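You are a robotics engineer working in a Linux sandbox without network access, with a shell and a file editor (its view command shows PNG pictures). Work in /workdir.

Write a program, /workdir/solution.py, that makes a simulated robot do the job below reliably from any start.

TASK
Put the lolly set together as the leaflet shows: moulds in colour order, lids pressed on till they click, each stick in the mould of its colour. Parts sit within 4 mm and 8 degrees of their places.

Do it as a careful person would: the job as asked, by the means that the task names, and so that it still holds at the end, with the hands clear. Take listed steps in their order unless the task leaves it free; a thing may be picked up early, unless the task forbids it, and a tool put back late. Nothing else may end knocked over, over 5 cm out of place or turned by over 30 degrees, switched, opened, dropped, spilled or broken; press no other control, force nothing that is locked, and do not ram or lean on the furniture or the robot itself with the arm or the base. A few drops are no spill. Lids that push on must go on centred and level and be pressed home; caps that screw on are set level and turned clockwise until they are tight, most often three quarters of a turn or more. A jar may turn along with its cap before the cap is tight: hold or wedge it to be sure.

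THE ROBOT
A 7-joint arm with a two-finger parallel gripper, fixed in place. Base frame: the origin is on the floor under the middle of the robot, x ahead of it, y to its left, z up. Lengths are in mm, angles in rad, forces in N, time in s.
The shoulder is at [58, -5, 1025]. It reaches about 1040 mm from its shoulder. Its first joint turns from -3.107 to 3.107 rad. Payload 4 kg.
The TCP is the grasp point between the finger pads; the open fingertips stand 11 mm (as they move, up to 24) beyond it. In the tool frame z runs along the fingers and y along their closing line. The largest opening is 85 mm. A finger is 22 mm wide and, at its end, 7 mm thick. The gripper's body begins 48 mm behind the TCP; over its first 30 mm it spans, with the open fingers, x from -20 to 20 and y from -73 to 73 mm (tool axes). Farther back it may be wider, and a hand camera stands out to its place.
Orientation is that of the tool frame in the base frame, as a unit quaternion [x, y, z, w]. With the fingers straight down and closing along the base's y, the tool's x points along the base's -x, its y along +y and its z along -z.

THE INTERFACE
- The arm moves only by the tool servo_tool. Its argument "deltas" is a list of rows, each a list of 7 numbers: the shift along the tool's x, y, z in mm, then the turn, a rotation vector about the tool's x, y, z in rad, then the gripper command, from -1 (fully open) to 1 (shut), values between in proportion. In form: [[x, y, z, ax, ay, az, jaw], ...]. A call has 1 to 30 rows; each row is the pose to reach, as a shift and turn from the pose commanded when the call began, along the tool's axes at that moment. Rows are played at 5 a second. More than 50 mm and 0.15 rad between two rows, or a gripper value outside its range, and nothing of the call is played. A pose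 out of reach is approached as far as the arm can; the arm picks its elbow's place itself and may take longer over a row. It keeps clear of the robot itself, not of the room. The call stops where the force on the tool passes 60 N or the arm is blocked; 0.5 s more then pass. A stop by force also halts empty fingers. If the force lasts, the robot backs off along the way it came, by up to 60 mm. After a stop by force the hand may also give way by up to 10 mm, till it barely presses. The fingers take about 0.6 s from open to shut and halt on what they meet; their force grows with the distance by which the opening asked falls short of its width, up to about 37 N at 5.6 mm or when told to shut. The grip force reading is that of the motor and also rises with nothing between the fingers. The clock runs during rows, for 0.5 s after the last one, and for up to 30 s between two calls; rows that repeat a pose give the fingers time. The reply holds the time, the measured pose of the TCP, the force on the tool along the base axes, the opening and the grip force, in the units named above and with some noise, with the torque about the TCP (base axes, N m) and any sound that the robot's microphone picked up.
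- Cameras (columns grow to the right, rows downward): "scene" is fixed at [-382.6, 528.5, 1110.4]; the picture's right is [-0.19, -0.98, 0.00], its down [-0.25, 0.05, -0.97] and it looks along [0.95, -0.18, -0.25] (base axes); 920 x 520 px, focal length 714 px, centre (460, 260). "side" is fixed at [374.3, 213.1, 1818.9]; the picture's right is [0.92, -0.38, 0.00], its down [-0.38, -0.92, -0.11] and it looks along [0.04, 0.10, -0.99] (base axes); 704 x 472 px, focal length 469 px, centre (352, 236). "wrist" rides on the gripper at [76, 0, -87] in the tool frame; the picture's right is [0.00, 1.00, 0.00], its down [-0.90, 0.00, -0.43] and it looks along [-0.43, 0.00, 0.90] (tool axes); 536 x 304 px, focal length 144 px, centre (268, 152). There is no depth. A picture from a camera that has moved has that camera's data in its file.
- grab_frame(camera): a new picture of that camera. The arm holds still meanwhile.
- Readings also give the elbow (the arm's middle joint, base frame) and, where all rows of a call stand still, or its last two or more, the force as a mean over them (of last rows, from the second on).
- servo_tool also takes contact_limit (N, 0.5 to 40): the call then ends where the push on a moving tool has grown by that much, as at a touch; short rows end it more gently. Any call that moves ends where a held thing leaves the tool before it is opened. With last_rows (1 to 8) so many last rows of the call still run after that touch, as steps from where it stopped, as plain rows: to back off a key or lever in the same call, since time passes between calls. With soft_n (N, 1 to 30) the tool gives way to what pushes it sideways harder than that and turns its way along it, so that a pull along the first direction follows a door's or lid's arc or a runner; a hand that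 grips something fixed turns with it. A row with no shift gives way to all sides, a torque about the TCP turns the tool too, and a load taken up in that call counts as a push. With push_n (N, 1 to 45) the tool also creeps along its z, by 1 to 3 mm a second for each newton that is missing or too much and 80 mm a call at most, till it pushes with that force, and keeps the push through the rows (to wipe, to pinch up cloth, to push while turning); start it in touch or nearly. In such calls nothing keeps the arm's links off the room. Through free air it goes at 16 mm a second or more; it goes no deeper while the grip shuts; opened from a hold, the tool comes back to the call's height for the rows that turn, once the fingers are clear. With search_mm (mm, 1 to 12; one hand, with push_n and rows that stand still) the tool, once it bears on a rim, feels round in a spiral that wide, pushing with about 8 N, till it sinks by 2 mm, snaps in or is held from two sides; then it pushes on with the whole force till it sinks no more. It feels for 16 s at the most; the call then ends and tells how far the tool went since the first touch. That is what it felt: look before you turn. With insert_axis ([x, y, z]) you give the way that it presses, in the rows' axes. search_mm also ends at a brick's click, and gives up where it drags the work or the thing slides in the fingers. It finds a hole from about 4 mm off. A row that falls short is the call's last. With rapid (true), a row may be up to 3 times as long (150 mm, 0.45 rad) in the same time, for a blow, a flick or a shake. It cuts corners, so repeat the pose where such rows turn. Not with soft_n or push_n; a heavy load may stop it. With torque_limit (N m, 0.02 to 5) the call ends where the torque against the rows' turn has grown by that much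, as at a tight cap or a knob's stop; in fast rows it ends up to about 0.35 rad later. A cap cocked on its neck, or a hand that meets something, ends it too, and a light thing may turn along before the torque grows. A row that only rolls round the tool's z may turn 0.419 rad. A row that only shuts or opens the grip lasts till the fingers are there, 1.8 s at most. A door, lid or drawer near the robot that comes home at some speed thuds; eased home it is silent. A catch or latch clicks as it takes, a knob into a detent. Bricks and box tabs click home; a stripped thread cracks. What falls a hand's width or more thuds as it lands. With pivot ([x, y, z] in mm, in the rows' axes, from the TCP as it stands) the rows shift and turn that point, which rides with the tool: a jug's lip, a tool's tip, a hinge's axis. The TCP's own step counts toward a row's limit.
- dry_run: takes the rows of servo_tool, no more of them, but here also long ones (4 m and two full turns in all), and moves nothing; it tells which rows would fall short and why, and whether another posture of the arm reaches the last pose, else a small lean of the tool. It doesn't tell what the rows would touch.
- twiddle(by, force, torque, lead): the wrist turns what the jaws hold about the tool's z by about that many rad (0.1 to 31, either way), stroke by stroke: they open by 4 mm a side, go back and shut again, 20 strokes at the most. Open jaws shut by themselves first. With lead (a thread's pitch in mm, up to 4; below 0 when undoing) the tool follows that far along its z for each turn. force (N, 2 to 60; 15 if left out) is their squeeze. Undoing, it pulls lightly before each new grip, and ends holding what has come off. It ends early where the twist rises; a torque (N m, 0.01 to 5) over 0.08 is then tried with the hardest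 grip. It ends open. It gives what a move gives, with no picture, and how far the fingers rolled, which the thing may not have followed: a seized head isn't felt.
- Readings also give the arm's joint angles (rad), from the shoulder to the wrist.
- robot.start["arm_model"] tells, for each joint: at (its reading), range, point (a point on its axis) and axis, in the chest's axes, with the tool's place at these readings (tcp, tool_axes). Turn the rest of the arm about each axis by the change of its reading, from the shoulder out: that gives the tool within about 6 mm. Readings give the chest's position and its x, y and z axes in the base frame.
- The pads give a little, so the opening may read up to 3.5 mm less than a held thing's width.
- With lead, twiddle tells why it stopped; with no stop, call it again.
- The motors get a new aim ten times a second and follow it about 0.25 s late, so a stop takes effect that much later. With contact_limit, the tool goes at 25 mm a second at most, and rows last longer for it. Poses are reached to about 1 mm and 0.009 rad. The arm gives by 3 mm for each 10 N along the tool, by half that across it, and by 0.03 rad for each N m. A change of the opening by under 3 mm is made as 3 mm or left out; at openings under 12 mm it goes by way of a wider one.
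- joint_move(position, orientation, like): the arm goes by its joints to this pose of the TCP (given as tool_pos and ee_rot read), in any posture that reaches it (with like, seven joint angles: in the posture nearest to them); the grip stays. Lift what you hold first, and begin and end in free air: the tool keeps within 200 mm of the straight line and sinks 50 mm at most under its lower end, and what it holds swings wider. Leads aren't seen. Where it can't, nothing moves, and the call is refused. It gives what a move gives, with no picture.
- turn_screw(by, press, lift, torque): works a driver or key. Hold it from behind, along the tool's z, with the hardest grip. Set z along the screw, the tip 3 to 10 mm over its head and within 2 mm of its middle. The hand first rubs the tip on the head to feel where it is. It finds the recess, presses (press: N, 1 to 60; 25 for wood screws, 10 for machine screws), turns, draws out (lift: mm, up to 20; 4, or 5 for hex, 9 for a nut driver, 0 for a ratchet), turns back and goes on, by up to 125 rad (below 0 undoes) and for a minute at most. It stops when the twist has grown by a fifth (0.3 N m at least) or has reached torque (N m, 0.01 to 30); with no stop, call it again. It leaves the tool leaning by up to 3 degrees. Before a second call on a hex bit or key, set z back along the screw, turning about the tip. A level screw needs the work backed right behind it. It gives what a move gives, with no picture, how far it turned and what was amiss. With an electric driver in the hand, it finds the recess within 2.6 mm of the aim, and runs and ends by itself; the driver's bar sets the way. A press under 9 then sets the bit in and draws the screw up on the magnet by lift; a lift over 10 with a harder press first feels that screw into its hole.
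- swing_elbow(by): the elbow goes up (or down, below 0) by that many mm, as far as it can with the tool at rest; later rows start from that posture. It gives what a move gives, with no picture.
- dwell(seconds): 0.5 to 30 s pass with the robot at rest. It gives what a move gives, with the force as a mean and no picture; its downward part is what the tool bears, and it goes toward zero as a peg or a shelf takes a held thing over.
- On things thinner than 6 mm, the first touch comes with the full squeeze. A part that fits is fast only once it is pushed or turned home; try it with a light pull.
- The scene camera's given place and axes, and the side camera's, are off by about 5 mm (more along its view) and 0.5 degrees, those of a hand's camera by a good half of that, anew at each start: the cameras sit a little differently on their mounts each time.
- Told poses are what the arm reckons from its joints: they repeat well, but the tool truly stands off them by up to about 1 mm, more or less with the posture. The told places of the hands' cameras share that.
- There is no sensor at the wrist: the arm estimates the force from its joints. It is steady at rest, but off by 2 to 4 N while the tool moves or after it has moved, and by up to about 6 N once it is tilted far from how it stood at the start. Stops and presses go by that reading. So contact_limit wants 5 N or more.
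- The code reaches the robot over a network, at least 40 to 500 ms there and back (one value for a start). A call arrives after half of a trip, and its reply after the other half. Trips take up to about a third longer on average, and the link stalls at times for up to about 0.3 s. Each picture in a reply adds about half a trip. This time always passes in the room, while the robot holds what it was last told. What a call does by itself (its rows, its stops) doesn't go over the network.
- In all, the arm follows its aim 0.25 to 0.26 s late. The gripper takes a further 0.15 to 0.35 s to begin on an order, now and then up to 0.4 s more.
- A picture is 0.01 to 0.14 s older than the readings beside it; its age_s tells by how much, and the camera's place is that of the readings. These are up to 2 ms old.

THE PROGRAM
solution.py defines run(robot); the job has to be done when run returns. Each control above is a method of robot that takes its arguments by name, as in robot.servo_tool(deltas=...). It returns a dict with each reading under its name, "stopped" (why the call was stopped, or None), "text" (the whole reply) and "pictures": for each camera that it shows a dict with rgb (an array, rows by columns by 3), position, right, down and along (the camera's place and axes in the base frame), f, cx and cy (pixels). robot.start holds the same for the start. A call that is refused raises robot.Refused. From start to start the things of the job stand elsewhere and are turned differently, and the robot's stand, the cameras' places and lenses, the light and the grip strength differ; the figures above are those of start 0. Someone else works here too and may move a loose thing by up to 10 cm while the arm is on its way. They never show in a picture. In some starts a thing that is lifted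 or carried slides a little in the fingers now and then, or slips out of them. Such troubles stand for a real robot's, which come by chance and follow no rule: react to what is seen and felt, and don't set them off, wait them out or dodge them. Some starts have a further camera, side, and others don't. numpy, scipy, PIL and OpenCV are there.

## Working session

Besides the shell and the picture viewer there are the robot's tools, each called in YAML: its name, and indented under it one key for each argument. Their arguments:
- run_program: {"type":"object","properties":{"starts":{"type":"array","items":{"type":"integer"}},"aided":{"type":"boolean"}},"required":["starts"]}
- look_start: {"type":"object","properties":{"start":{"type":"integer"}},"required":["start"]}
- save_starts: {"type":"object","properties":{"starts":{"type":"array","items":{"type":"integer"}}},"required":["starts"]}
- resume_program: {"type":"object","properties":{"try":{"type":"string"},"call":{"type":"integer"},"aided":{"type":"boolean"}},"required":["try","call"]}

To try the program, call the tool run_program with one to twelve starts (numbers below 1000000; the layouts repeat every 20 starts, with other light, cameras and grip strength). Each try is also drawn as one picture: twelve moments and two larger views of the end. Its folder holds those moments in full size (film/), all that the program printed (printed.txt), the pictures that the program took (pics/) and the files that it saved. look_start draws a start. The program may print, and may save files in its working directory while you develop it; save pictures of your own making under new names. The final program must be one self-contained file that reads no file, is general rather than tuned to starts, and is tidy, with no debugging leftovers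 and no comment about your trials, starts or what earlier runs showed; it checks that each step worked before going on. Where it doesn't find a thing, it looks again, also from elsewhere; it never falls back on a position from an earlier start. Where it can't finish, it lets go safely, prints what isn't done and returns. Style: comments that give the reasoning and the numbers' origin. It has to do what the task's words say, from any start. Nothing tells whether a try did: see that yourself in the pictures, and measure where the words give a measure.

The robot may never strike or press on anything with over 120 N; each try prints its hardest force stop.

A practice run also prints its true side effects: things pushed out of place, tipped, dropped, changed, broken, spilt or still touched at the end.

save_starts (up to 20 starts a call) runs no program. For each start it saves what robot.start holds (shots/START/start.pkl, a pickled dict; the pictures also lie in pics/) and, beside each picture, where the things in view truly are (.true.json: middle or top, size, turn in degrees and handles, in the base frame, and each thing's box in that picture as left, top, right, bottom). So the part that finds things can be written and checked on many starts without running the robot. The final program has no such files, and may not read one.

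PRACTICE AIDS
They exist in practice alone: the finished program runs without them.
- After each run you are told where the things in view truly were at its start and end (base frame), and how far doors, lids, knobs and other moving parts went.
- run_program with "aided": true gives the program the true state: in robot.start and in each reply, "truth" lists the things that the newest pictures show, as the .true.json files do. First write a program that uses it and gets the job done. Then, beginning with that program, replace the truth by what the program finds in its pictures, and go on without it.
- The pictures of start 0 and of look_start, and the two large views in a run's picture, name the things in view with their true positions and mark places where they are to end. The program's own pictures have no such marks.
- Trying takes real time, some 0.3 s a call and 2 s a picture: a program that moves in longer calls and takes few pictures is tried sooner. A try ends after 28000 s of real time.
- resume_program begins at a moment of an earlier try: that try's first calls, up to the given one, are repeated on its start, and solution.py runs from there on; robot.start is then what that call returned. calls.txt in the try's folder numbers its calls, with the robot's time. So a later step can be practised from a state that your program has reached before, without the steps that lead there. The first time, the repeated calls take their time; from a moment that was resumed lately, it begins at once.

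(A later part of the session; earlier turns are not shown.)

```bash
cd /workdir && cat src/f_scene.py
```

```text
# ----------------------------------------------------------------------------
# What stands where
# ----------------------------------------------------------------------------

def settled(place):
    """A fit that is within 5 degrees of upright is taken to stand flat."""
    return flat_pose(*place[:3, 3], yaw_of(place)) if tilt_of(place) < 0.09 else place


def facing(place, like):
    """Things that look alike both ways round are taken the way that is nearer to `like`."""
    return place if place[:3, 0] @ like[:3, 0] > 0 else place @ HALF_TURN


class Scene:
    """Everything on the table, as the hand camera has seen it."""

    def __init__(self, robot, arm):
        self.robot, self.arm, self.kin = robot, arm, arm.kin
        picture = robot.start["pictures"]["wrist"]
        self.gain = white_balance(picture["rgb"])
        self.told = inverse(arm.at) @ camera_pose(picture)
        self.mount = self.told
        self.rack = Thing("rack", RACK)
        self.moulds = [Thing(f"{colour} mould", MOULD, k) for k, colour in enumerate(COLOURS)]
        self.sticks = [Thing(f"{colour} stick", STICK, k) for k, colour in enumerate(COLOURS)]
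        self.lids = [Thing("lid", LID) for _ in COLOURS]
        self.fixtures, self.slots = [], []
        self.table = self.rim = None
        self.held, self.in_hand = None, None  # the part in the hand, and its pose in the tool frame
        self.as_taken, self.swing = None, 0.0  # that pose before any picture, and how far its tilt may be off
        self.slipped, self.slip_spot = None, None  # the last part that fell, and where the hand was then
        self.ghosts = []  # where a lid seemed to be, but a close look showed none
        self.bearing = self.kin.bearing(arm.at[:3, 3])

    def parts(self):
        return self.moulds + self.sticks + self.lids

    def things(self, *skip):
        """All that has a known place, but for what the hand holds."""
        return [thing for thing in self.fixtures + [self.rack] + self.parts()
                if thing.pose is not None and thing is not self.held and thing not in skip]

    def seat(self, shape, index):
        """Where a part of that shape belongs at that hole."""
        return self.rack.pose @ shift(PITCH * (index - 2), 0, KINDS[shape].seat)

    def seated(self, shape, index):
        """The part of that shape which is home at that hole, or None."""
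        return next((part for part in self.parts() if part.shape is shape and part.hole == index), None)

    def load(self):
        return [Solid(carry(self.in_hand, s.corners)) for s in self.held.shape.solids] if self.held else []

    def move_rack(self, place):
        for part in self.parts():
            if part.hole is not None:
                part.pose = place @ inverse(self.rack.pose) @ part.pose
        self.rack.pose = place

    def look(self):
        reply = self.robot.grab_frame(camera="wrist")
        self.arm.listen(reply)
        picture = reply["pictures"]["wrist"]
        # The picture's axes have more digits than the arm's quaternion.
        tool = pose(camera_pose(picture)[:3, :3] @ self.told[:3, :3].T, self.arm.at[:3, 3])
        return View(picture, self.gain, tool, self.arm.width, self.mount, self.load())

    def look_from(self, tool):
        self.arm.fly_high(tool, max(self.arm.aim[2, 3], tool[2, 3]))
        return self.look()

    # --- the first look round

    def find_table(self):
        """Turns toward the middle of the wood, then gets its height from three pictures."""
        top = max(self.arm.at[2, 3], self.kin.shoulder[2] + 65)
        for attempt in range(10):
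            view = self.look_from(self.kin.stance(self.kin.around(self.bearing, 450, top), 0.3))
            # Other furniture is wooden too, but farther off than the table's own patches lie apart.
            wood = ndimage.binary_opening(view.framed[1:-1, 1:-1] == WOOD)
            wood &= largest_patch(ndimage.binary_dilation(wood, iterations=20))
            wood = view.on_plane(np.argwhere(wood)[:, ::-1], top - 350)
            wood = wood[norm(wood[:, :2] - self.kin.shoulder[:2], axis=1) < 850]
            if len(wood) < 1500:  # no table this way; go on round, within the first joint's range
                self.bearing = wrap(self.bearing + 1.1) * 0.9
                continue
            off = np.percentile(wrap(self.kin.bearing(wood) - self.bearing), (2, 98)).mean()
            self.bearing += off
            if abs(off) < 0.1 + 0.03 * attempt:
                break
        else:
            raise Trouble("no table in sight")
        sides = [self.look_from(self.kin.stance(self.kin.around(self.bearing + side, 450, top), 0.3))
                 for side in (0.4, -0.4)]
        # The mats, 8 mm thick, pull the estimate up by about half of that.
        self.table = table_height([sides[0], view, sides[1]], self.kin, self.bearing, top) - 5
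        self.area = self.kin.around(*np.meshgrid(self.bearing + np.linspace(-1.15, 1.15, 9), (300, 960)),
                                    np.zeros((2, 9))).reshape(3, -1).T

    def tour(self, skew=0.0):
        """Pictures from an inner and an outer arc, high enough to carry a part over all others."""
        stops = [(side, 420, 0.2) for side in (-0.75, 0, 0.75)]
        stops += [(side, 630, 0.42) for side in (0.7, 0.35, 0, -0.35, -0.7)]
        height = self.table + (280 if self.held else 245)
        return [self.look_from(self.kin.stance(self.kin.around(self.bearing + side + skew, radius, height), lean))
                for side, radius, lean in stops]

    def circle(self, point):
        """Pictures all round a point. The hand leans differently in each, which is what
        tells how far along the fingers the camera sits."""
        bearing, views = self.kin.bearing(point), []
        radius = np.clip(norm(point[:2] - self.kin.shoulder[:2]), 380, 650)
        spot = self.kin.around(bearing, radius, self.table + (280 if self.held else 200))
        for heading, roll in ((-2.0, 0.4), (-0.7, -0.4), (0.7, 0.4), (2.0, -0.4)):
            level = hand_pose(spot, bearing + np.pi + heading)
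            for lean in (roll, -roll, 0):
                tool = level @ shift(-15, 0, 70) @ turn(lean, 0, 0) @ shift(0, 0, -70)
                if self.kin.reaches(tool):
                    views.append(self.look_from(tool))
                    break
        return views

    def fit_rack(self, views, start, reaches, mount_spread=1e-3):
        """Fits the rack's place and, as far as asked, how the camera sits on the hand.
        That is off by some 3 mm and 0.005 rad from what is told."""
        def place(x, view):
            return view.eye @ inverse(nudge(x[4:])) @ view.back @ start @ flat_pose(*x[:4])

        spread = np.r_[4, 4, 4, 0.03, np.array([3, 3, 4, 0.006, 0.006, 0.006]) * mount_spread]
        seated = [part for part in self.parts() if part.hole is not None]
        carried = [(start @ inverse(self.rack.pose) @ part.pose, part.shape.solids) for part in seated]
        fit = Fit(RACK, GREY, views, place, spread, carried, reaches)
        fit.pose = start @ flat_pose(*fit.x[:4])
        return fit

    def search_rack(self, views):
        guesses = Plan(views, self.area).outline(RACK, self.table + 33, 4, 35)
        return max((self.fit_rack(nearest_views(views, guess, 5), guess, (5, 4, 3, 2), 0.5) for _, guess in guesses),
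                   key=lambda fit: fit.support)

    def calibrate(self, views):
        for reaches in ((5, 4, 3, 2), (2, 1.5, 1.2), (1.2, 1.2)):
            fit = self.fit_rack(views, self.rack.pose, reaches, 1.0)
            self.rack.pose, self.mount = fit.pose, self.mount @ nudge(fit.x[4:])
            for view in views:
                view.set_mount(self.mount)
        self.table = self.rack.pose[2, 3] - 33
        return fit.support

    def badge_side(self, views):
        """Above 0 if the dark badge, 60 x 8 mm on the base plate, is on the rack's -y side."""
        votes, rack = [], bodies([self.rack])
        for side in (-1, 1):
            on, beside = (carry(self.rack.pose, box(xs, side * np.array([33.5, 35, 36.5]), [-24.5]))
                          for xs in (np.linspace(-24, 24, 12), np.r_[-60:-37:2, 38:61:2]))
            votes.append(middling([view.shade(beside, rack, 0.8) - view.shade(on, rack, 0.8) for view in views]))
        return votes[0] - votes[1]

    def find_fixtures(self, plan):
        wood = plan.wood(self.table + 4)
        score, place = find_leaflet(plan, wood, self.table, self.bearing)
        self.fixtures = [Thing("leaflet", LEAFLET, place=place)] * bool(score > 0.65)
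        for thing in self.fixtures:
            wood[thing.distance(plan.level(self.table + 0.5)) < 1] = 0
        for score, place in plan.patch(-wood, MAT.solids[0], 16, np.arange(0, np.pi, 0.035), self.table, 2, 230):
            if score > 0.9:
                fit = fit_pose(MAT, GREY, nearest_views(plan.views, place, 6), place, (4, 0.01, 1e-4, 0.03))
                self.fixtures.append(Thing("mat", MAT, place=fit.pose))
        self.fixtures += [Thing("holder", HOLDER, place=place)
                          for score, place in plan.outline(HOLDER, self.table) if score > 0.45]
        top = [plan.xy[largest_patch(wood > 0.5)]]
        top += [thing.corners()[:, :2] for thing in self.fixtures if thing.shape is MAT]
        outline = cv2.approxPolyDP(cv2.convexHull(np.vstack(top).astype(np.float32)), 5, True)
        self.rim = ConvexHull(outline[:, 0]).equations

    def off_table(self, points):
        """How far beyond the table's edge, below 0 on it."""
        return (points[..., :2] @ self.rim[:, :2].T + self.rim[:, 2]).max(-1)

    def floor_gap(self, points):
        """How far above the table or a mat."""
        mats = [thing.distance(points) for thing in self.fixtures if thing.shape is MAT]
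        return np.min([points[..., 2] - self.table, *mats], axis=0)

    def allowed(self, points):
        """Where a part can be: on the table, and not in the leaflet with its coloured drawings."""
        result = self.off_table(points) < 45
        for thing in self.fixtures:
            if thing.shape is LEAFLET:
                result &= thing.distance(points) > 8
        return result

    def over_block(self, points):
        return np.min([norm(points[..., :2] - slot[:2, 3], axis=-1) for slot in self.slots], axis=0) < 45

    def over_rack(self, points):
        return RACK.hull.distance(carry(inverse(self.rack.pose), points) * [1, 1, 0]) < 8

    def find_block(self):
        """The block lies along the row of upright sticks, which stand 47 mm apart in it."""
        spots = np.array([stick.pose[:3, 3] for stick in self.things() if stick.shape is STICK
                          and tilt_of(stick.pose) < 0.2 and not self.over_rack(stick.pose[:3, 3])])
        former = [thing.pose for thing in self.fixtures if thing.shape is BLOCK]
        best = 2
        for a in spots:
            for b in spots:
                for index in range(5) if norm(b - a) > 40 else ():
                    block = flat_pose(*a[:2], self.table, np.arctan2(*(b - a)[1::-1])) @ shift(47 * (2 - index), 0, 0)
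                    slots = [block @ shift(47 * k, 0, 60.5) for k in range(-2, 3)]
                    filled = sum(np.exp(-(norm(spots - slot[:3, 3], axis=1).min() / 6) ** 2) for slot in slots)
                    # With sticks missing at an end the row is ambiguous: the block has then not moved far.
                    filled -= sum(norm((block - place)[:2, 3]) for place in former) / 500
                    if filled > best:
                        best, found = filled, (block, slots)
        if best > 2:
            self.fixtures = [thing for thing in self.fixtures if thing.shape is not BLOCK]
            self.fixtures.append(Thing("block", BLOCK, place=found[0]))
            self.slots = found[1]

    def first_survey(self):
        self.find_table()
        for skew in (0, 0.15, -0.15):
            views = self.tour(skew)
            self.rack.pose = self.search_rack(views).pose
            views += self.circle(self.rack.pose[:3, 3])
            support, badge = self.calibrate(views), self.badge_side(views)
            if support > 0.5 and abs(badge) > 0.2:
                break
        else:
            raise Trouble("the rack or its badge can't be made out")
        if badge < 0:
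            self.rack.pose = self.rack.pose @ HALF_TURN
        self.find_fixtures(Plan(views, self.area))
        self.find_parts(views)
        self.find_block()
        self.find_parts(views)
        self.look_closer([part for part in self.parts() if part.pose is not None and tilt_of(part.pose) > 0.6], views)

    # --- finding the parts, at first and whenever one has moved

    def fit_near(self, thing, views, guess, spread=(2, 1.5, 0.03, 0.05), reaches=(3, 2, 1.5)):
        return fit_pose(thing.shape, thing.label, nearest_views(views, guess) or views[-1:], guess, spread,
                        bodies(self.things(thing)), reaches)

    def confirm(self, part, views, guess):
        """The part's fit near the guess, if it is there."""
        fit = self.fit_near(part, views, guess)
        LOG('confirm', part.name, len(views), fit)
        return fit if fit.seen > 20 and fit.support > (0.5 if part.shape is LID else 0.38) else None

    def gone(self, thing, views):
        """True only if the pictures show its place well, and without it."""
        fit = self.fit_near(thing, views, thing.pose, reaches=(2, 1.5))
        LOG('gone', thing.name, len(views), fit)
        return fit.seen > 30 and fit.support < 0.15

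    def check(self, view, trusted=()):
        """Someone else works here too: all that the picture shows nearby must still be in place."""
        for thing in self.things(*self.fixtures, *trusted):
            if thing.hole is None and norm(thing.pose[:3, 3] - view.eye[:3, 3]) < 320 and self.gone(thing, [view]):
                raise Trouble(f"the {thing.name} has been moved")

    def fit_lid(self, views, place, others):
        """Tries it flat and askew on a mat's edge; failing that, leaning and on edge."""
        screens, near = bodies(others), nearest_views(views, place)
        askew = [place @ turn(0.3 * np.cos(a), 0.3 * np.sin(a), 0) for a in np.arange(6) * np.pi / 3]
        fit = best_fit(LID, GREY, views, [raised(place, 4), raised(place, -4)] + askew, screens)
        if fit.support < 0.55:
            steep = [raised(place, up) @ turn(*way, 0) for up in (0, 8)
                     for way in ((0, 1.57), (0, 0.8), (0, -0.8), (0.7, 0), (-0.7, 0))]
            fit = max(fit, best_fit(LID, GREY, views, steep, screens), key=lambda f: f.support)
        turned = right_side_up(fit.pose, views, screens)
        if turned is not fit.pose:
            fit = fit_pose(LID, GREY, near, turned, (2, 1, 0.03, 0.05), screens, (2, 1.5))
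        if place[2, 3] < self.table + 22 and (fit.support < 0.65 or tilt_of(fit.pose) > 0.6):
            # The thin rim of an upturned lid shows its tilt badly; most likely it lies flat.
            height = self.table + 6.8 + 8 * (self.floor_gap(np.r_[place[:2, 3], self.table + 4]) < 0)
            flat = fit_pose(LID, GREY, near, at_height(place, height) @ UPTURN, (5, 0.7, 0.01, 0.15), screens)
            if flat.support > fit.support - 0.1 and right_side_up(flat.pose, views, screens) is flat.pose:
                fit = flat
        # It has to rest on something, and a few edges are easily met by chance.
        skin = carry(fit.pose, LID.skin)
        borne = min(self.floor_gap(skin).min(), *(thing.distance(skin).min() for thing in others)) < 5
        fit.merit = fit.support * fit.seen / (fit.seen + 40) if borne and not intrudes(LID, fit.pose, others) else 0
        return fit

    def find_lids(self, views, lids, hints):
        """Searches the table first. A lid that has slipped may also lie on the block, on
        the rack's plate or on the moulds. The heights are those of its middle there."""
        others, found = self.things(), []
        plan = Plan(views, self.area, [thing for thing in others if thing.shape is not LEAFLET])
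        levels = [(11, self.allowed)]
        if self.slipped:
            levels += [(73, self.over_rack), (109, self.over_rack)] + [(49, self.over_block)] * bool(self.slots)
        tried = list(self.ghosts)
        for height, allowed in levels:
            for place in hints + lid_spots(plan, self.table + height, allowed):
                middle = place[:3, 3]
                if (sum(fit.merit > 0.45 for fit in found) > len(lids)
                        or any(norm(middle - spot) < 12 for spot in tried)
                        or any(thing.distance(middle + 7 * UP) < 4 for thing in others if thing.shape is not MAT)):
                    continue
                fit = self.fit_lid(views, place, others)
                tried += [middle, fit.pose[:3, 3]] if fit.merit > 0.45 else [middle]
                LOG('lid?', middle, '->', fit.pose[:3, 3], round(np.degrees(tilt_of(fit.pose))), round(fit.merit, 2), fit)
                if fit.merit > 0.3:
                    found.append(fit)
            if sum(fit.merit > 0.45 for fit in found) >= len(lids):
                break
        for lid in lids:
            best = max(found, key=lambda fit: fit.merit, default=None)
            lid.pose = best and settled(best.pose)
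            found = [fit for fit in found if norm((fit.pose - best.pose)[:3, 3]) > 18]

    def find_parts(self, views, hints=()):
        """Returns the parts that had to be searched for and were found."""
        loose = [part for part in self.parts() if part.hole is None and part is not self.held]
        for part in loose:
            guesses = [part.pose] if part.pose is not None else []
            if part.shape is STICK:  # it may stand in a slot of the block or of a lid
                slots = self.slots + [self.seat(STICK, lid.hole) for lid in self.lids if lid.hole is not None]
                guesses = [slot for slot in slots if not guesses or norm((slot - guesses[0])[:3, 3]) < 25] + guesses
            fits = [fit for fit in (self.confirm(part, views, guess) for guess in guesses) if fit]
            part.pose = settled(fits[0].pose) if fits else None
        lost = [part for part in loose if part.pose is None]
        lids, coloured = ([part for part in lost if (part.shape is LID) == which] for which in (True, False))
        space = ColourSpace(Plan(views, self.area), self.table, self.allowed) if coloured else None
        for part in coloured:
            fit = space.find(part, self.things())
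            part.pose = settled(fit.pose) if fit and fit.support > 0.22 else None
        if lids:
            self.find_lids(views, lids, list(hints))
        return [part for part in lost if part.pose is not None]

    def look_closer(self, parts, views):
        """From afar, a part that lies or leans is easily taken the wrong way round."""
        hints = [part.pose for part in parts[:3] if part.shape is LID]
        for part in parts[:3]:
            views = views + self.circle(part.pose[:3, 3])
            part.pose = None
        if parts:
            self.find_parts(views, hints)

    def survey(self, skew):
        """Looks round again, after something has moved or dropped."""
        views = self.tour(skew)
        fit = self.fit_rack(nearest_views(views, self.rack.pose, 5), self.rack.pose, (3, 2, 1.5))
        LOG('survey rack', '', len(views), fit)
        if fit.support < 0.35:
            fit = max(fit, self.search_rack(views), key=lambda f: f.support)
        self.move_rack(facing(fit.pose, self.rack.pose))
        for index, shape in product(range(5), (STICK, LID, MOULD)):
            # What bears a part that is in place is there too, though little of it may show.
            part, above = self.seated(shape, index), self.seated({MOULD: LID, LID: STICK}.get(shape), index)
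            if part and not above and self.gone(part, views):
                part.hole = None
        found = self.find_parts(views)
        if self.slipped is not None and self.slipped.pose is None:  # something tall may hide it
            views += self.circle(self.slip_spot)
            found += self.find_parts(views)
        self.look_closer([part for part in found if part.shape is LID or tilt_of(part.pose) > 0.1], views)
        self.find_block()

    def fit_in_hand(self, view, doubtful=False):
        """Updates how the held part sits between the pads; tells whether it has slid.
        The pads fix three of its freedoms. One picture tells the other three apart only
        poorly, so a freer explanation has to be clearly the better one."""
        bare, part = copy(view), self.held
        bare.hand = view.fingers
        down = -view.tool[2, :3] * [1, 0, 1]

        def attempt(start, play, swing, sink, reaches=(5, 4, 3, 2, 1.5, 1.2)):
            def place(x, _=None):
                return shift(*down * x[6] + [0, 0, 10]) @ nudge(x) @ shift(0, 0, -10) @ start

            fit = Fit(part.shape, part.label, [bare], lambda x, v: v.tool @ place(x),
                      (play, 0.3, play, 0.008, swing, 0.012, sink), (), reaches)
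            fit.pose = place(fit.x)
            return fit

        def better(old, new, margin):
            LOG('hand', part.name, old, '|', new)
            wins = new.support > max(old.support + margin, 0.4) and new.support * new.seen >= old.support * old.seen
            return new if wins else old

        best = steady = better(*(attempt(start, 0.5, self.swing, 0.3, (2.5, 1.5, 1.2))
                                 for start in (self.as_taken, self.in_hand)), 0.04)
        for depth in (0, 10, 20):
            if not depth or best.support < 0.45:
                best = better(best, attempt(shift(*down * depth) @ steady.pose, 0.5, self.swing, 5), 0.07)
        # A stick shows little but its thin blade, which looks much the same at any swing.
        if part.shape is not STICK or doubtful or best.support < 0.15:
            margin = 0.2 if part.shape is STICK else 0.07
            best = better(best, attempt(self.in_hand, 5, 0.2, 0.3), margin)
            if best.support < 0.4:
                for x, z, swing in product((0, -6, 6), (0, 7, 14), (0, -0.25, 0.25, -0.5, 0.5)):
                    start = shift(x, 0, z + 10) @ turn(0, swing, 0) @ shift(0, 0, -10) @ self.in_hand
                    best = better(best, attempt(start, 5, 0.2, 0.3, (5, 3, 2, 1.2)), margin)
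        if best.support < 0.25:
            return False
        change, self.in_hand = inverse(self.in_hand) @ best.pose, best.pose
        return norm(change[:3, 3]) > 3 or norm(rotvec(change)) > 0.06
```

```bash
cd /workdir && cat src/g_plan.py
```

```text
# ----------------------------------------------------------------------------
# Choosing grips, places and ways
# ----------------------------------------------------------------------------

# How each kind of part is handled.
#   seat      height of its middle over the rack's middle, once it is home
#   entry     how far above that it first meets the hole, mould or slot
#   lean      the most that the hand may lean there; lids need a straight push
#   axis      the better closing line: 0 across its thin way, 1 across its wide way
#   points    (height on its axis, reach of the fingertips beyond that) of the grips
#   rests     turns about its wide way in which it lies or stands by itself
Kind = namedtuple("Kind", "seat entry lean axis points rests")
KINDS = {
    MOULD: Kind(23.0, 55.0, 1.1, 1, [*product((33, 25), (10, 6, 2, -2)), *product((0, -25), (5, 1))], (0, 1.53, -1.53)),
    LID: Kind(67.3, 7.5, 0.5, 1, [(0, depth) for depth in (4.5, 3, 1.5, 0, -1.5)], (0, np.pi / 2, -np.pi / 2)),
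    STICK: Kind(66.0, 60.0, 0.95, 0, [(36, 10), *product((40, 28), (3, 0, -3)), *product((16, -12, -32), [3])],
                (np.pi / 2, -np.pi / 2)),
}
HOVER = 14.0  # a part waits this far above its entry
CLEAR = 45.0  # this far up the hand is clear of a part, and a part of the 30 mm deep block
OVERHEAD = 140.0  # at this height over the table the fingertips clear all loose parts

# A place to put a part. `index` is the hole of the rack, or None for a rest on the way.
Target = namedtuple("Target", "pose entry index worth")
Move = namedtuple("Move", "score part grip opening target release")
Push = namedtuple("Push", "score part start end stroke")


@lru_cache(maxsize=None)
def section(shape, axis):
    """Points about 2 mm apart on the plane between the pads, and the thickness at each.
    What is under 6 mm thick is left out: the opening would not tell it from an empty hand."""
    rows = []
    for body in shape.solids:
        spans = [np.linspace(low, high, 2 * int((high - low) / 2 + 0.7) + 1)[1::2] for low, high in zip(body.low, body.high)]
        spans[axis] = [0.0]
        points, faces = box(*spans), body.planes[body.planes[:, axis] > 0.1]
        thickness = -2 * ((points @ faces[:, :3].T + faces[:, 3]) / faces[:, axis]).max(1)
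        rows.append(np.c_[points, thickness][(body.distance(points) < 0) & (thickness > 6)])
    return np.vstack(rows)[:, :3], np.vstack(rows)[:, 3]


class Grip:
    """`hold` is the tool's pose in the part's frame; the pads close along the part's `axis`."""

    def __init__(self, shape, axis, hold):
        self.axis, self.hold = axis, hold
        points, thickness = section(shape, axis)
        x, _, z = carry(inverse(hold), points).T
        tip = fingertip(thickness.max())
        under = (abs(x) < 10) & (z < tip) & (z > tip - 38)
        self.width = round(thickness[under].max() if under.any() else thickness.max())
        self.area = 4.0 * (under & (thickness > self.width - 5)).sum()


@lru_cache(maxsize=None)
def grips_of(shape):
    """Both closing lines, the camera on either side, the fingers from all round."""
    grips = []
    angles = np.radians([4, 9, 16, 24, 33, 45, 58, 74, 90, 106, 122, 135, 150, 165])
    for axis, side, angle, (height, depth) in product((0, 1), (1, -1), [0, np.pi, *angles, *-angles],
                                                      KINDS[shape].points):
        closing = np.eye(3)[axis]
        fingers = carry(turn(*closing * angle), -UP)
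        hold = pose(np.array([np.cross(side * closing, fingers), side * closing, fingers]).T, height * UP)
        grips.append(Grip(shape, axis, hold @ shift(0, 0, depth - fingertip(section(shape, axis)[1].max()))))
    return [grip for grip in grips if grip.area >= 70]


def backed_off(tool, distance):
    """Out the way the open hand comes in: square to its closing line first, then straight up."""
    way = UP - tool[2, 1] * tool[:3, 1]
    return raised(shift(*way / norm(way) * min(distance, 20)) @ tool, max(distance - 20, 0))


def corners_of(solids):
    return np.vstack([solid.corners for solid in solids])


def touching(tool, point):
    """The tool shifted so that the lowest part of the shut fingertips is at the point."""
    tips = carry(tool, corners_of(hand_solids(0)[:4]))
    low = tips[:, 2].min()
    return shift(*point - np.r_[tips[tips[:, 2] < low + 1, :2].mean(0), low]) @ tool


def leaning_hands(pos, headings):
    leans = [(lean * np.cos(toward), lean * np.sin(toward), 0)
             for lean, toward in product((0.15, 0.3, 0.42, 0.52, 0.62), np.arange(36) * np.pi / 18)]
    return [hand_pose(pos, heading, lean) for heading, lean in product(headings, [(0, 0, 0)] + leans)]


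def gap_to(cloud, tool, solids, most):
    """The least distance from bodies on the tool to the points, or `most` if it is more."""
    local = carry(inverse(tool), cloud)
    low, high = np.min([s.low for s in solids], 0), np.max([s.high for s in solids], 0)
    local = local[((local > low - most) & (local < high + most)).all(1)]
    for solid in solids:
        near = local[((local > solid.low - most) & (local < solid.high + most)).all(1)]
        if len(near):
            most = min(most, solid.distance(near).min())
    return most


class Planner:
    def __init__(self, scene):
        self.scene, self.kin = scene, scene.kin
        self.failed = []  # (part, tool pose) of grips and approaches that went wrong
        self.aside = []  # parts that are thought away, to see whether moving them would help

    def cloud(self, *skip):
        """Points on everything that the hand could hit; mats count as floor."""
        return np.vstack([carry(thing.pose, thing.shape.skin)
                          for thing in self.scene.things(*skip, *self.aside) if thing.shape is not MAT])

    def off_floor(self, tool, hand):
        """The fingertips may come within 2 mm of it; the hand's body is known less well."""
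        return all(self.scene.floor_gap(carry(tool, corners_of(solids))).min() > least
                   for solids, least in ((hand[:4], 2), (hand[4:], 12)))

    def room(self, tool, grip, cloud):
        """(clearance, opening) for the hand to come or go at this pose. The cloud includes
        the part itself, so that a wide opening wins wherever the neighbours allow it."""
        cloud = cloud[norm(cloud - tool[:3, 3], axis=1) < 380]
        shut = hand_solids(grip.width)
        if not self.off_floor(tool, shut):
            return -1, None
        # A hand that leans far brings its body down, whose shape is known only roughly.
        margin = 40 * max(np.arccos(-tool[2, 2].clip(-1, 1)) - 0.6, 0)
        best, limit = (-1, None), gap_to(cloud, tool, shut[4:], 8.0 + margin) - margin
        for spare in (18, 12, 8):
            gap, hand = limit, hand_solids(grip.width + spare)
            if min(gap, spare / 2) <= max(best[0], 2.5):
                break
            for distance in (0, 18, CLEAR):
                gap = gap_to(cloud, backed_off(tool, distance), hand, gap) if gap > 2.5 else gap
            if gap > max(best[0], 2.5) and self.off_floor(tool, hand):
                best = gap, grip.width + spare
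        return best

    def comfort(self, part, tools, rise, most_lean):
        """A score for each tool pose that needs no look at the neighbours; -inf if the
        arm can't go there and straight up from there."""
        lean = np.arccos(np.clip(-tools[:, 2, 2], -1, 1))
        able = self.kin.reaches(tools) & self.kin.reaches(raised(tools, rise))
        able &= (lean < most_lean) & (abs(tools[:, 2, 1]) < 0.6)
        # There may be a wall at the table's end: the wrist stays over the table or near the robot.
        wrist = tools[:, :3, 3] - self.kin.hand * tools[:, :3, 2]
        able &= ((self.scene.off_table(wrist) < np.maximum(self.scene.off_table(tools[:, :3, 3]) + 30, -20))
                 | (norm(wrist[:, :2] - self.kin.shoulder[:2], axis=1) < 430))
        slack, twist, _, roll = self.kin.posture(raised(tools, rise))
        score = -lean / most_lean - 0.05 * abs(roll) - 0.2 * twist - 0.02 * np.maximum(35 - slack, 0)
        # What has gone wrong once is avoided, and what has gone wrong twice is given up.
        failures = sum((abs(tools - tool) < [0.25, 0.25, 0.25, 25]).all((1, 2))
                       for other, tool in self.failed if other is part)
        return np.where(able & (failures < 2), score - 1.5 * failures, -np.inf)

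    def best(self, places, targets, grip=None):
        """The best Move of one of the (part, pose) pairs to one of the targets, or None.
        With a grip, the part is in the hand already."""
        if not targets:
            return None
        shape, held = places[0][0].shape, grip is not None
        kind, grips = KINDS[shape], [grip] if held else grips_of(shape)
        holds = np.array([g.hold for g in grips])
        firmness = np.array([1.5 * min(g.area / 280, 1) + 0.4 * (g.axis == kind.axis) for g in grips])
        picks = np.array([np.zeros(1) if held else self.comfort(part, place @ holds, CLEAR, 1.45)
                          for part, place in places])
        puts = np.array([target.worth + self.comfort(places[0][0], target.pose @ holds, max(target.entry + HOVER, CLEAR),
                                                     1.5 if target.index is None else kind.lean) for target in targets])
        scores = picks[:, None] + puts + firmness

        @lru_cache(maxsize=None)
        def surroundings(p, t):
            part, place = places[p]
            return np.vstack([self.cloud(part), carry(place if t is None else targets[t].pose, shape.skin)])

        @lru_cache(maxsize=None)
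        def room(p, t, g):
            place = places[p][1] if t is None else targets[t].pose
            return self.room(place @ holds[g], grips[g], surroundings(p, t))

        # Clearances are dear, and add 4 at the most: stop when that can't help the rest.
        best = None
        for flat in np.argsort(-scores, axis=None):
            p, t, g = np.unravel_index(flat, scores.shape)
            if scores[p, t, g] + 4 <= (best.score + 0.05 if best else -np.inf):
                break
            gap_in, opening = (8, None) if held else room(p, None, g)
            gap_out, release = room(p, t, g) if gap_in > 0 else (-1, None)
            score = scores[p, t, g] + 0.3 * gap_in + 0.2 * gap_out
            if gap_out > 0 and (best is None or score > best.score):
                best = Move(score, places[p][0], grips[g], opening, targets[t], release)
        return best

    def vacant(self, part, place):
        return all(other.distance(place[:3, 3]) > 12 for other in self.scene.things(part) if other.shape is part.shape)

    def goals(self, part, index, worth=0.0):
        """The part's place at that hole, if no other is there; it fits either way round."""
        place = self.scene.seat(part.shape, index)
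        return [Target(place @ way, KINDS[part.shape].entry, index, worth)
                for way in (np.eye(4), HALF_TURN) if self.vacant(part, place)]

    def parking(self, stick):
        """A stick can wait upright in any finished lid but its own, which is the leaflet's
        last step. Best is one away from the open moulds, whose own stick is not parked too."""
        scene, targets = self.scene, []
        for index, owner in enumerate(scene.sticks):
            if owner is not stick and scene.seated(LID, index):
                crowded = any(not scene.seated(LID, k) for k in (index - 1, index + 1) if 0 <= k < 5)
                parked = owner.pose is not None and scene.over_rack(owner.pose[:3, 3])
                targets += self.goals(stick, index, -0.5 * crowded - 1.0 * parked)
        return targets

    def open_spots(self, part, ways):
        """Targets on the table for each (turn, lift, worth): at two open spots within easy
        reach, which are level under all of the part."""
        scene = self.scene
        spots = np.array([self.kin.around(scene.bearing + side, radius, scene.table + 4)
                          for side in np.arange(-1.0, 1.0, 0.025) for radius in range(400, 730, 12)])
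        free, level = -scene.off_table(spots), np.inf
        for thing in scene.things(part):
            outside = (abs(carry(inverse(thing.pose), spots)[:, :2]) - thing.shape.hull.high[:2]).max(1)
            if thing.shape is MAT:
                level = np.minimum(level, abs(outside))
            else:
                free = np.minimum(free, outside if thing.shape in (RACK, HOLDER) else thing.distance(spots))
        worth = np.minimum(free, 110) - 0.1 * abs(norm(spots[:, :2] - self.kin.shoulder[:2], axis=1) - 560)
        targets = []
        for way, lift, value in ways:
            corners = carry(way, part.shape.corners)
            foot = norm(corners[:, :2], axis=1).max()
            merit = np.where(np.minimum(free - 10, level - 3) > foot, worth, -np.inf)
            for _ in range(2):
                if np.isfinite(merit.max()):
                    spot = spots[merit.argmax()]
                    merit[norm(spots - spot, axis=1) < 130] = -np.inf
                    height = scene.table + 8 * (self.scene.floor_gap(spot) < 0) - corners[:, 2].min() + lift
                    targets += [Target(flat_pose(*spot[:2], height, yaw) @ way, 8.0, None, value)
                                for yaw in np.arange(12) * np.pi / 6]
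        return targets

    def tips(self, part, grip):
        """For a held part that can't be brought into any of its rests: it is let go as
        flat and as low as the hand can get it, and tips over the last bit by itself."""
        ways = [turn(*np.eye(3)[grip.axis] * angle) for angle in np.arange(24) * np.pi / 12]
        return self.open_spots(part, [(way, lift, (carry(way, part.shape.corners)[:, 2].min() - 2 * lift) / 8)
                                      for way, lift in product(ways, (0, 10))])

    def rests(self, part):
        """Places to put a part down and take it anew; for a stick also the block's empty slots."""
        scene = self.scene
        targets = self.open_spots(part, [(turn(0, tilt, 0), 0, 0) for tilt in KINDS[part.shape].rests])
        if part.shape is STICK:
            targets += [Target(slot @ way, 30.0, None, 0.0) for slot in scene.slots for way in (np.eye(4), HALF_TURN)
                        if all(other.distance(slot[:3, 3]) > 15 for other in scene.things() if other.shape in KINDS)]
        return targets

    def can_take(self, part, place):
        return self.best([(part, place)], [Target(place, 0.0, None, 0.0)])

    def detour(self, part, goals, grip=None):
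        """The first Move of the shortest chain of rests that ends at one of the goals:
        a part that lies the wrong way is turned and stood up step by step."""
        if not grip and not self.can_take(part, part.pose):
            return None
        rests = left = self.rests(part)
        for _ in range(3 if goals else 0):
            onward = [self.best([(part, rest.pose)], goals) for rest in left]
            leading = [rest._replace(worth=move.score - 5) for rest, move in zip(left, onward) if move]
            left = [rest for rest, move in zip(left, onward) if not move]
            if not leading:
                break
            move = self.best([(part, part.pose)], leading, grip)
            if move:
                return move
            goals = sorted(leading, key=lambda rest: -rest.worth)[:24]
        return self.best([(part, None)], rests, grip) if grip else None

    def clearing(self, part, urgent):
        """For a part that is hemmed in, as behind the row of sticks: a Move that takes its
        nearest neighbour away, if that makes for a clearly better grip. Unless it is
        urgent, only sticks are moved, and only to where they can stay upright."""
        def apart(thing):
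            return norm((thing.pose - part.pose)[:2, 3])

        near = sorted((other for other in self.scene.things(part) if other.shape in KINDS and other.hole is None
                       and apart(other) < 140 and (urgent or other.shape is STICK)), key=apart)
        now = self.can_take(part, part.pose)
        self.aside = near
        freed = self.can_take(part, part.pose)
        self.aside = []
        if not freed or (now and freed.score < now.score + (0.5 if urgent else 1.6)):
            return None
        for other in near:
            for targets in (self.parking(other) if other.shape is STICK else [], self.rests(other) if urgent else []):
                move = self.best([(other, other.pose)], [target for target in targets if apart(target) > 140])
                if move:
                    return move
        return None

    def presser(self, lid):
        """The best tool pose with the shut fingertips on the middle of a lid, or None."""
        top = carry(lid.pose, LID.hull.high * UP)
        tools = np.array([touching(tool, top) for tool in leaning_hands(top, np.arange(8) * np.pi / 4)])
        scores, cloud = self.comfort(lid, tools, 25, 0.5), self.cloud(lid)
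        return next((tools[k] for k in np.argsort(-scores)
                     if np.isfinite(scores[k]) and gap_to(cloud, tools[k], hand_solids(0), 6.0) > 5), None)

    def pushing(self, part):
        """For a flat part that no grip reaches, as beside the rack: the best Push that
        brings it within reach, or None. It is pushed from the side, since any weight on
        it would take the loose mat along."""
        scene, others = self.scene, [thing for thing in self.scene.things(part) if thing.shape is not MAT]

        def footing(place):
            return np.array([self.scene.floor_gap(carry(place, points)).min() for points in (part.shape.skin, [(0, 0, 0)])])

        pushes = []
        for face in (side * axis for axis in part.pose[:3, :3].T if abs(axis[2]) < 0.5 for side in (1, -1)):
            face = face * [1, 1, 0] / norm(face[:2])
            hands = self.pushers(part, face)
            for veer in (0, 0.22, -0.22):  # a flat finger keeps the face square up to this angle
                left, good = hands, 0
                for length in range(15, 240, 15):
                    stroke = carry(turn(0, 0, veer), face) * length
                    place = shift(*stroke) @ part.pose
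                    left = [(score, start, end) for score, start, end in left
                            if self.finger_room(part, shift(*stroke) @ end) > 3]
                    if (not left or good > 2 or abs(footing(place) - footing(part.pose)).max() > 2.5
                            or scene.off_table(place[:3, 3]) > -35
                            or min(other.distance(carry(place, part.shape.skin)).min() for other in others) < 3):
                        break
                    # It may turn a little on the way, so it should end well inside a good stretch.
                    move = self.can_take(part, place)
                    good = good + 1 if move else 0
                    if move:
                        score, start, end = left[0]
                        score += move.score + 0.5 * good - length / 100 - 2 * abs(veer)
                        pushes.append(Push(score, part, start, shift(*stroke) @ end, stroke))
        return max(pushes, key=first, default=None)

    def finger_room(self, part, tool):
        """How far the shut hand is from all but the part, up to 12 mm; -1 if it can't be there."""
        if not np.isfinite(self.comfort(part, tool[None], 20, 1.0)[0]) or not self.off_floor(tool, hand_solids(0)):
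            return -1
        return min(gap_to(self.cloud(part), raised(tool, up), hand_solids(0), 12.0) for up in (0, 25))

    def pushers(self, part, face):
        """The best few (score, start, touch) of the shut hand, its fingertips 3 mm over
        the floor: where it comes down behind the part, and where it meets the part."""
        hand, own = hand_solids(0), carry(part.pose, part.shape.skin)
        middle = carry(part.pose, part.shape.solids[0].middle)
        behind = middle + face * (((own - middle) @ face).min() - 4)
        around = np.r_[behind[:2], self.scene.table + 4] + box(both(20), both(20), [0])
        behind[2] = self.scene.table + 3 + 8 * (self.scene.floor_gap(around).min() < 0)
        headings = np.arctan2(face[1], face[0]) + np.add.outer(np.arange(4) * np.pi / 2, (0, 0.15, -0.15)).ravel()
        tools = np.array([touching(tool, behind) for tool in leaning_hands(behind, headings)])
        askew = abs(tools[:, :3, :2].transpose(0, 2, 1) @ face).min(1)  # a flat side should meet the part
        scores = self.comfort(part, tools, 20, 1.0) - 2 * askew
        found = []
        for k, aside in product(np.argsort(-scores), (0, 5, -5)):
            if not np.isfinite(scores[k]) or len(found) >= 40:
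                break
            start = shift(*np.cross(UP, face) * aside) @ tools[k]
            if self.finger_room(part, start) > 3:
                for _ in range(20):
                    if gap_to(own, start, hand, 5.0) > 4:
                        break
                    start = shift(*-1.5 * face) @ start
                gap = self.finger_room(part, start)
                if gap > 3:
                    found.append((scores[k] + gap / 3 - abs(aside) / 10, start, shift(*5 * face) @ start))
        return sorted(found, key=first, reverse=True)[:8]

    def way_out(self, part, tool, solids):
        """The corners of a gripped part's way up. One that does not stand in a hole may have
        to be drawn aside first, as from under the rack's top plate, or along its own length."""
        height = CLEAR + 25 * self.scene.over_rack(part.pose[:3, 3])  # there it is up to 60 mm deep
        ways = [[backed_off(tool, 20), backed_off(tool, height)]]
        if part.shape is LID or tilt_of(part.pose) > 0.1:
            draws = [(length * np.cos(toward), length * np.sin(toward), 4)
                     for length, toward in product((10, 22, 40), np.arange(12) * np.pi / 6)]
            ways += [[raised(tool, 4), shift(*draw) @ tool, shift(*draw[:2], height) @ tool] for draw in draws]
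            if tilt_of(part.pose) < 0.6:
                ways.append([shift(*part.pose[:3, 2] * height) @ tool])
        cloud = self.cloud(part)

        def cost(way):
            steps = [step for a, b in zip([tool] + way, way) for step in between(a, b, 5)]
            if not all(self.kin.reaches(corner) for corner in way) and way is not ways[0]:
                return np.inf
            return sum((4 - gap_to(cloud, step, solids, 4.0)) ** 2 for step in steps) + len(steps) + 8 * (way is not ways[0])

        return ways[0] if cost(ways[0]) < 25 else min(ways, key=cost)

    def headroom(self, tool, hand, load, cloud, need):
        """The least height at which hand and load keep that far off everything. Under the
        load it is twice as much, since that may slide down in the fingers."""
        corners = corners_of(hand + load)
        for height in np.arange(tool[2, 3], self.scene.table + 400, 6 if load else 12):
            here = self.kin.within_reach(at_height(tool, height))
            if (self.scene.floor_gap(carry(here, corners)).min() >= need and gap_to(cloud, here, hand + load, 16.0) >= need
                    and (not load or gap_to(cloud, raised(here, -need), load, 16.0) >= need)):
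                return height
        raise Trouble("there is no free way")

    def route(self, arm, end, load):
        """Rows to `end` that keep the hand and its load 15 mm off everything; only close to
        the two ends may it be less. The empty hand stays above the height of a mould, in
        case one has been put in its way. A load goes low and away from the table's edge,
        so that it stays on the table if it should slip."""
        scene, start, cloud = self.scene, arm.aim, self.cloud()
        hand = hand_solids(round(arm.width))
        inward = np.array([np.cos(scene.bearing), np.sin(scene.bearing), 0])
        ways = []
        for bulge in (0, 50, 100) if load and norm((end - start)[:2, 3]) > 100 else (0,):
            stations, heights = arm.across(start, end, bulge * inward, 22.0 if load else 30.0), []
            for tool in stations[1:-1]:
                aside = min(norm((tool - p)[:2, 3]) + 100 * norm((tool - p)[:3, :3], 2) for p in (start, end))
                least = min(start[2, 3], end[2, 3]) - 15 if load else scene.table + OVERHEAD
                heights.append(self.headroom(at_height(tool, least), hand, load, cloud, min(15, 0.5 * aside - 1)))
            # Each stretch is as high as both its ends need, and short dips are not worth it.
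            heights = ndimage.maximum_filter1d([start[2, 3], *heights, end[2, 3]], 3)
            poses = arm.path(stations, ndimage.grey_closing(heights, 5))
            places = np.array([tool[:3, 3] for tool in poses])
            # What falls may bounce about half as far as it fell.
            risk = np.exp(scene.off_table(places) / (0.5 * abs(places[:, 2] - scene.table) + 5)) + 0.01
            ways.append((risk.sum(), poses))
        return min(ways, key=first)[1]
```

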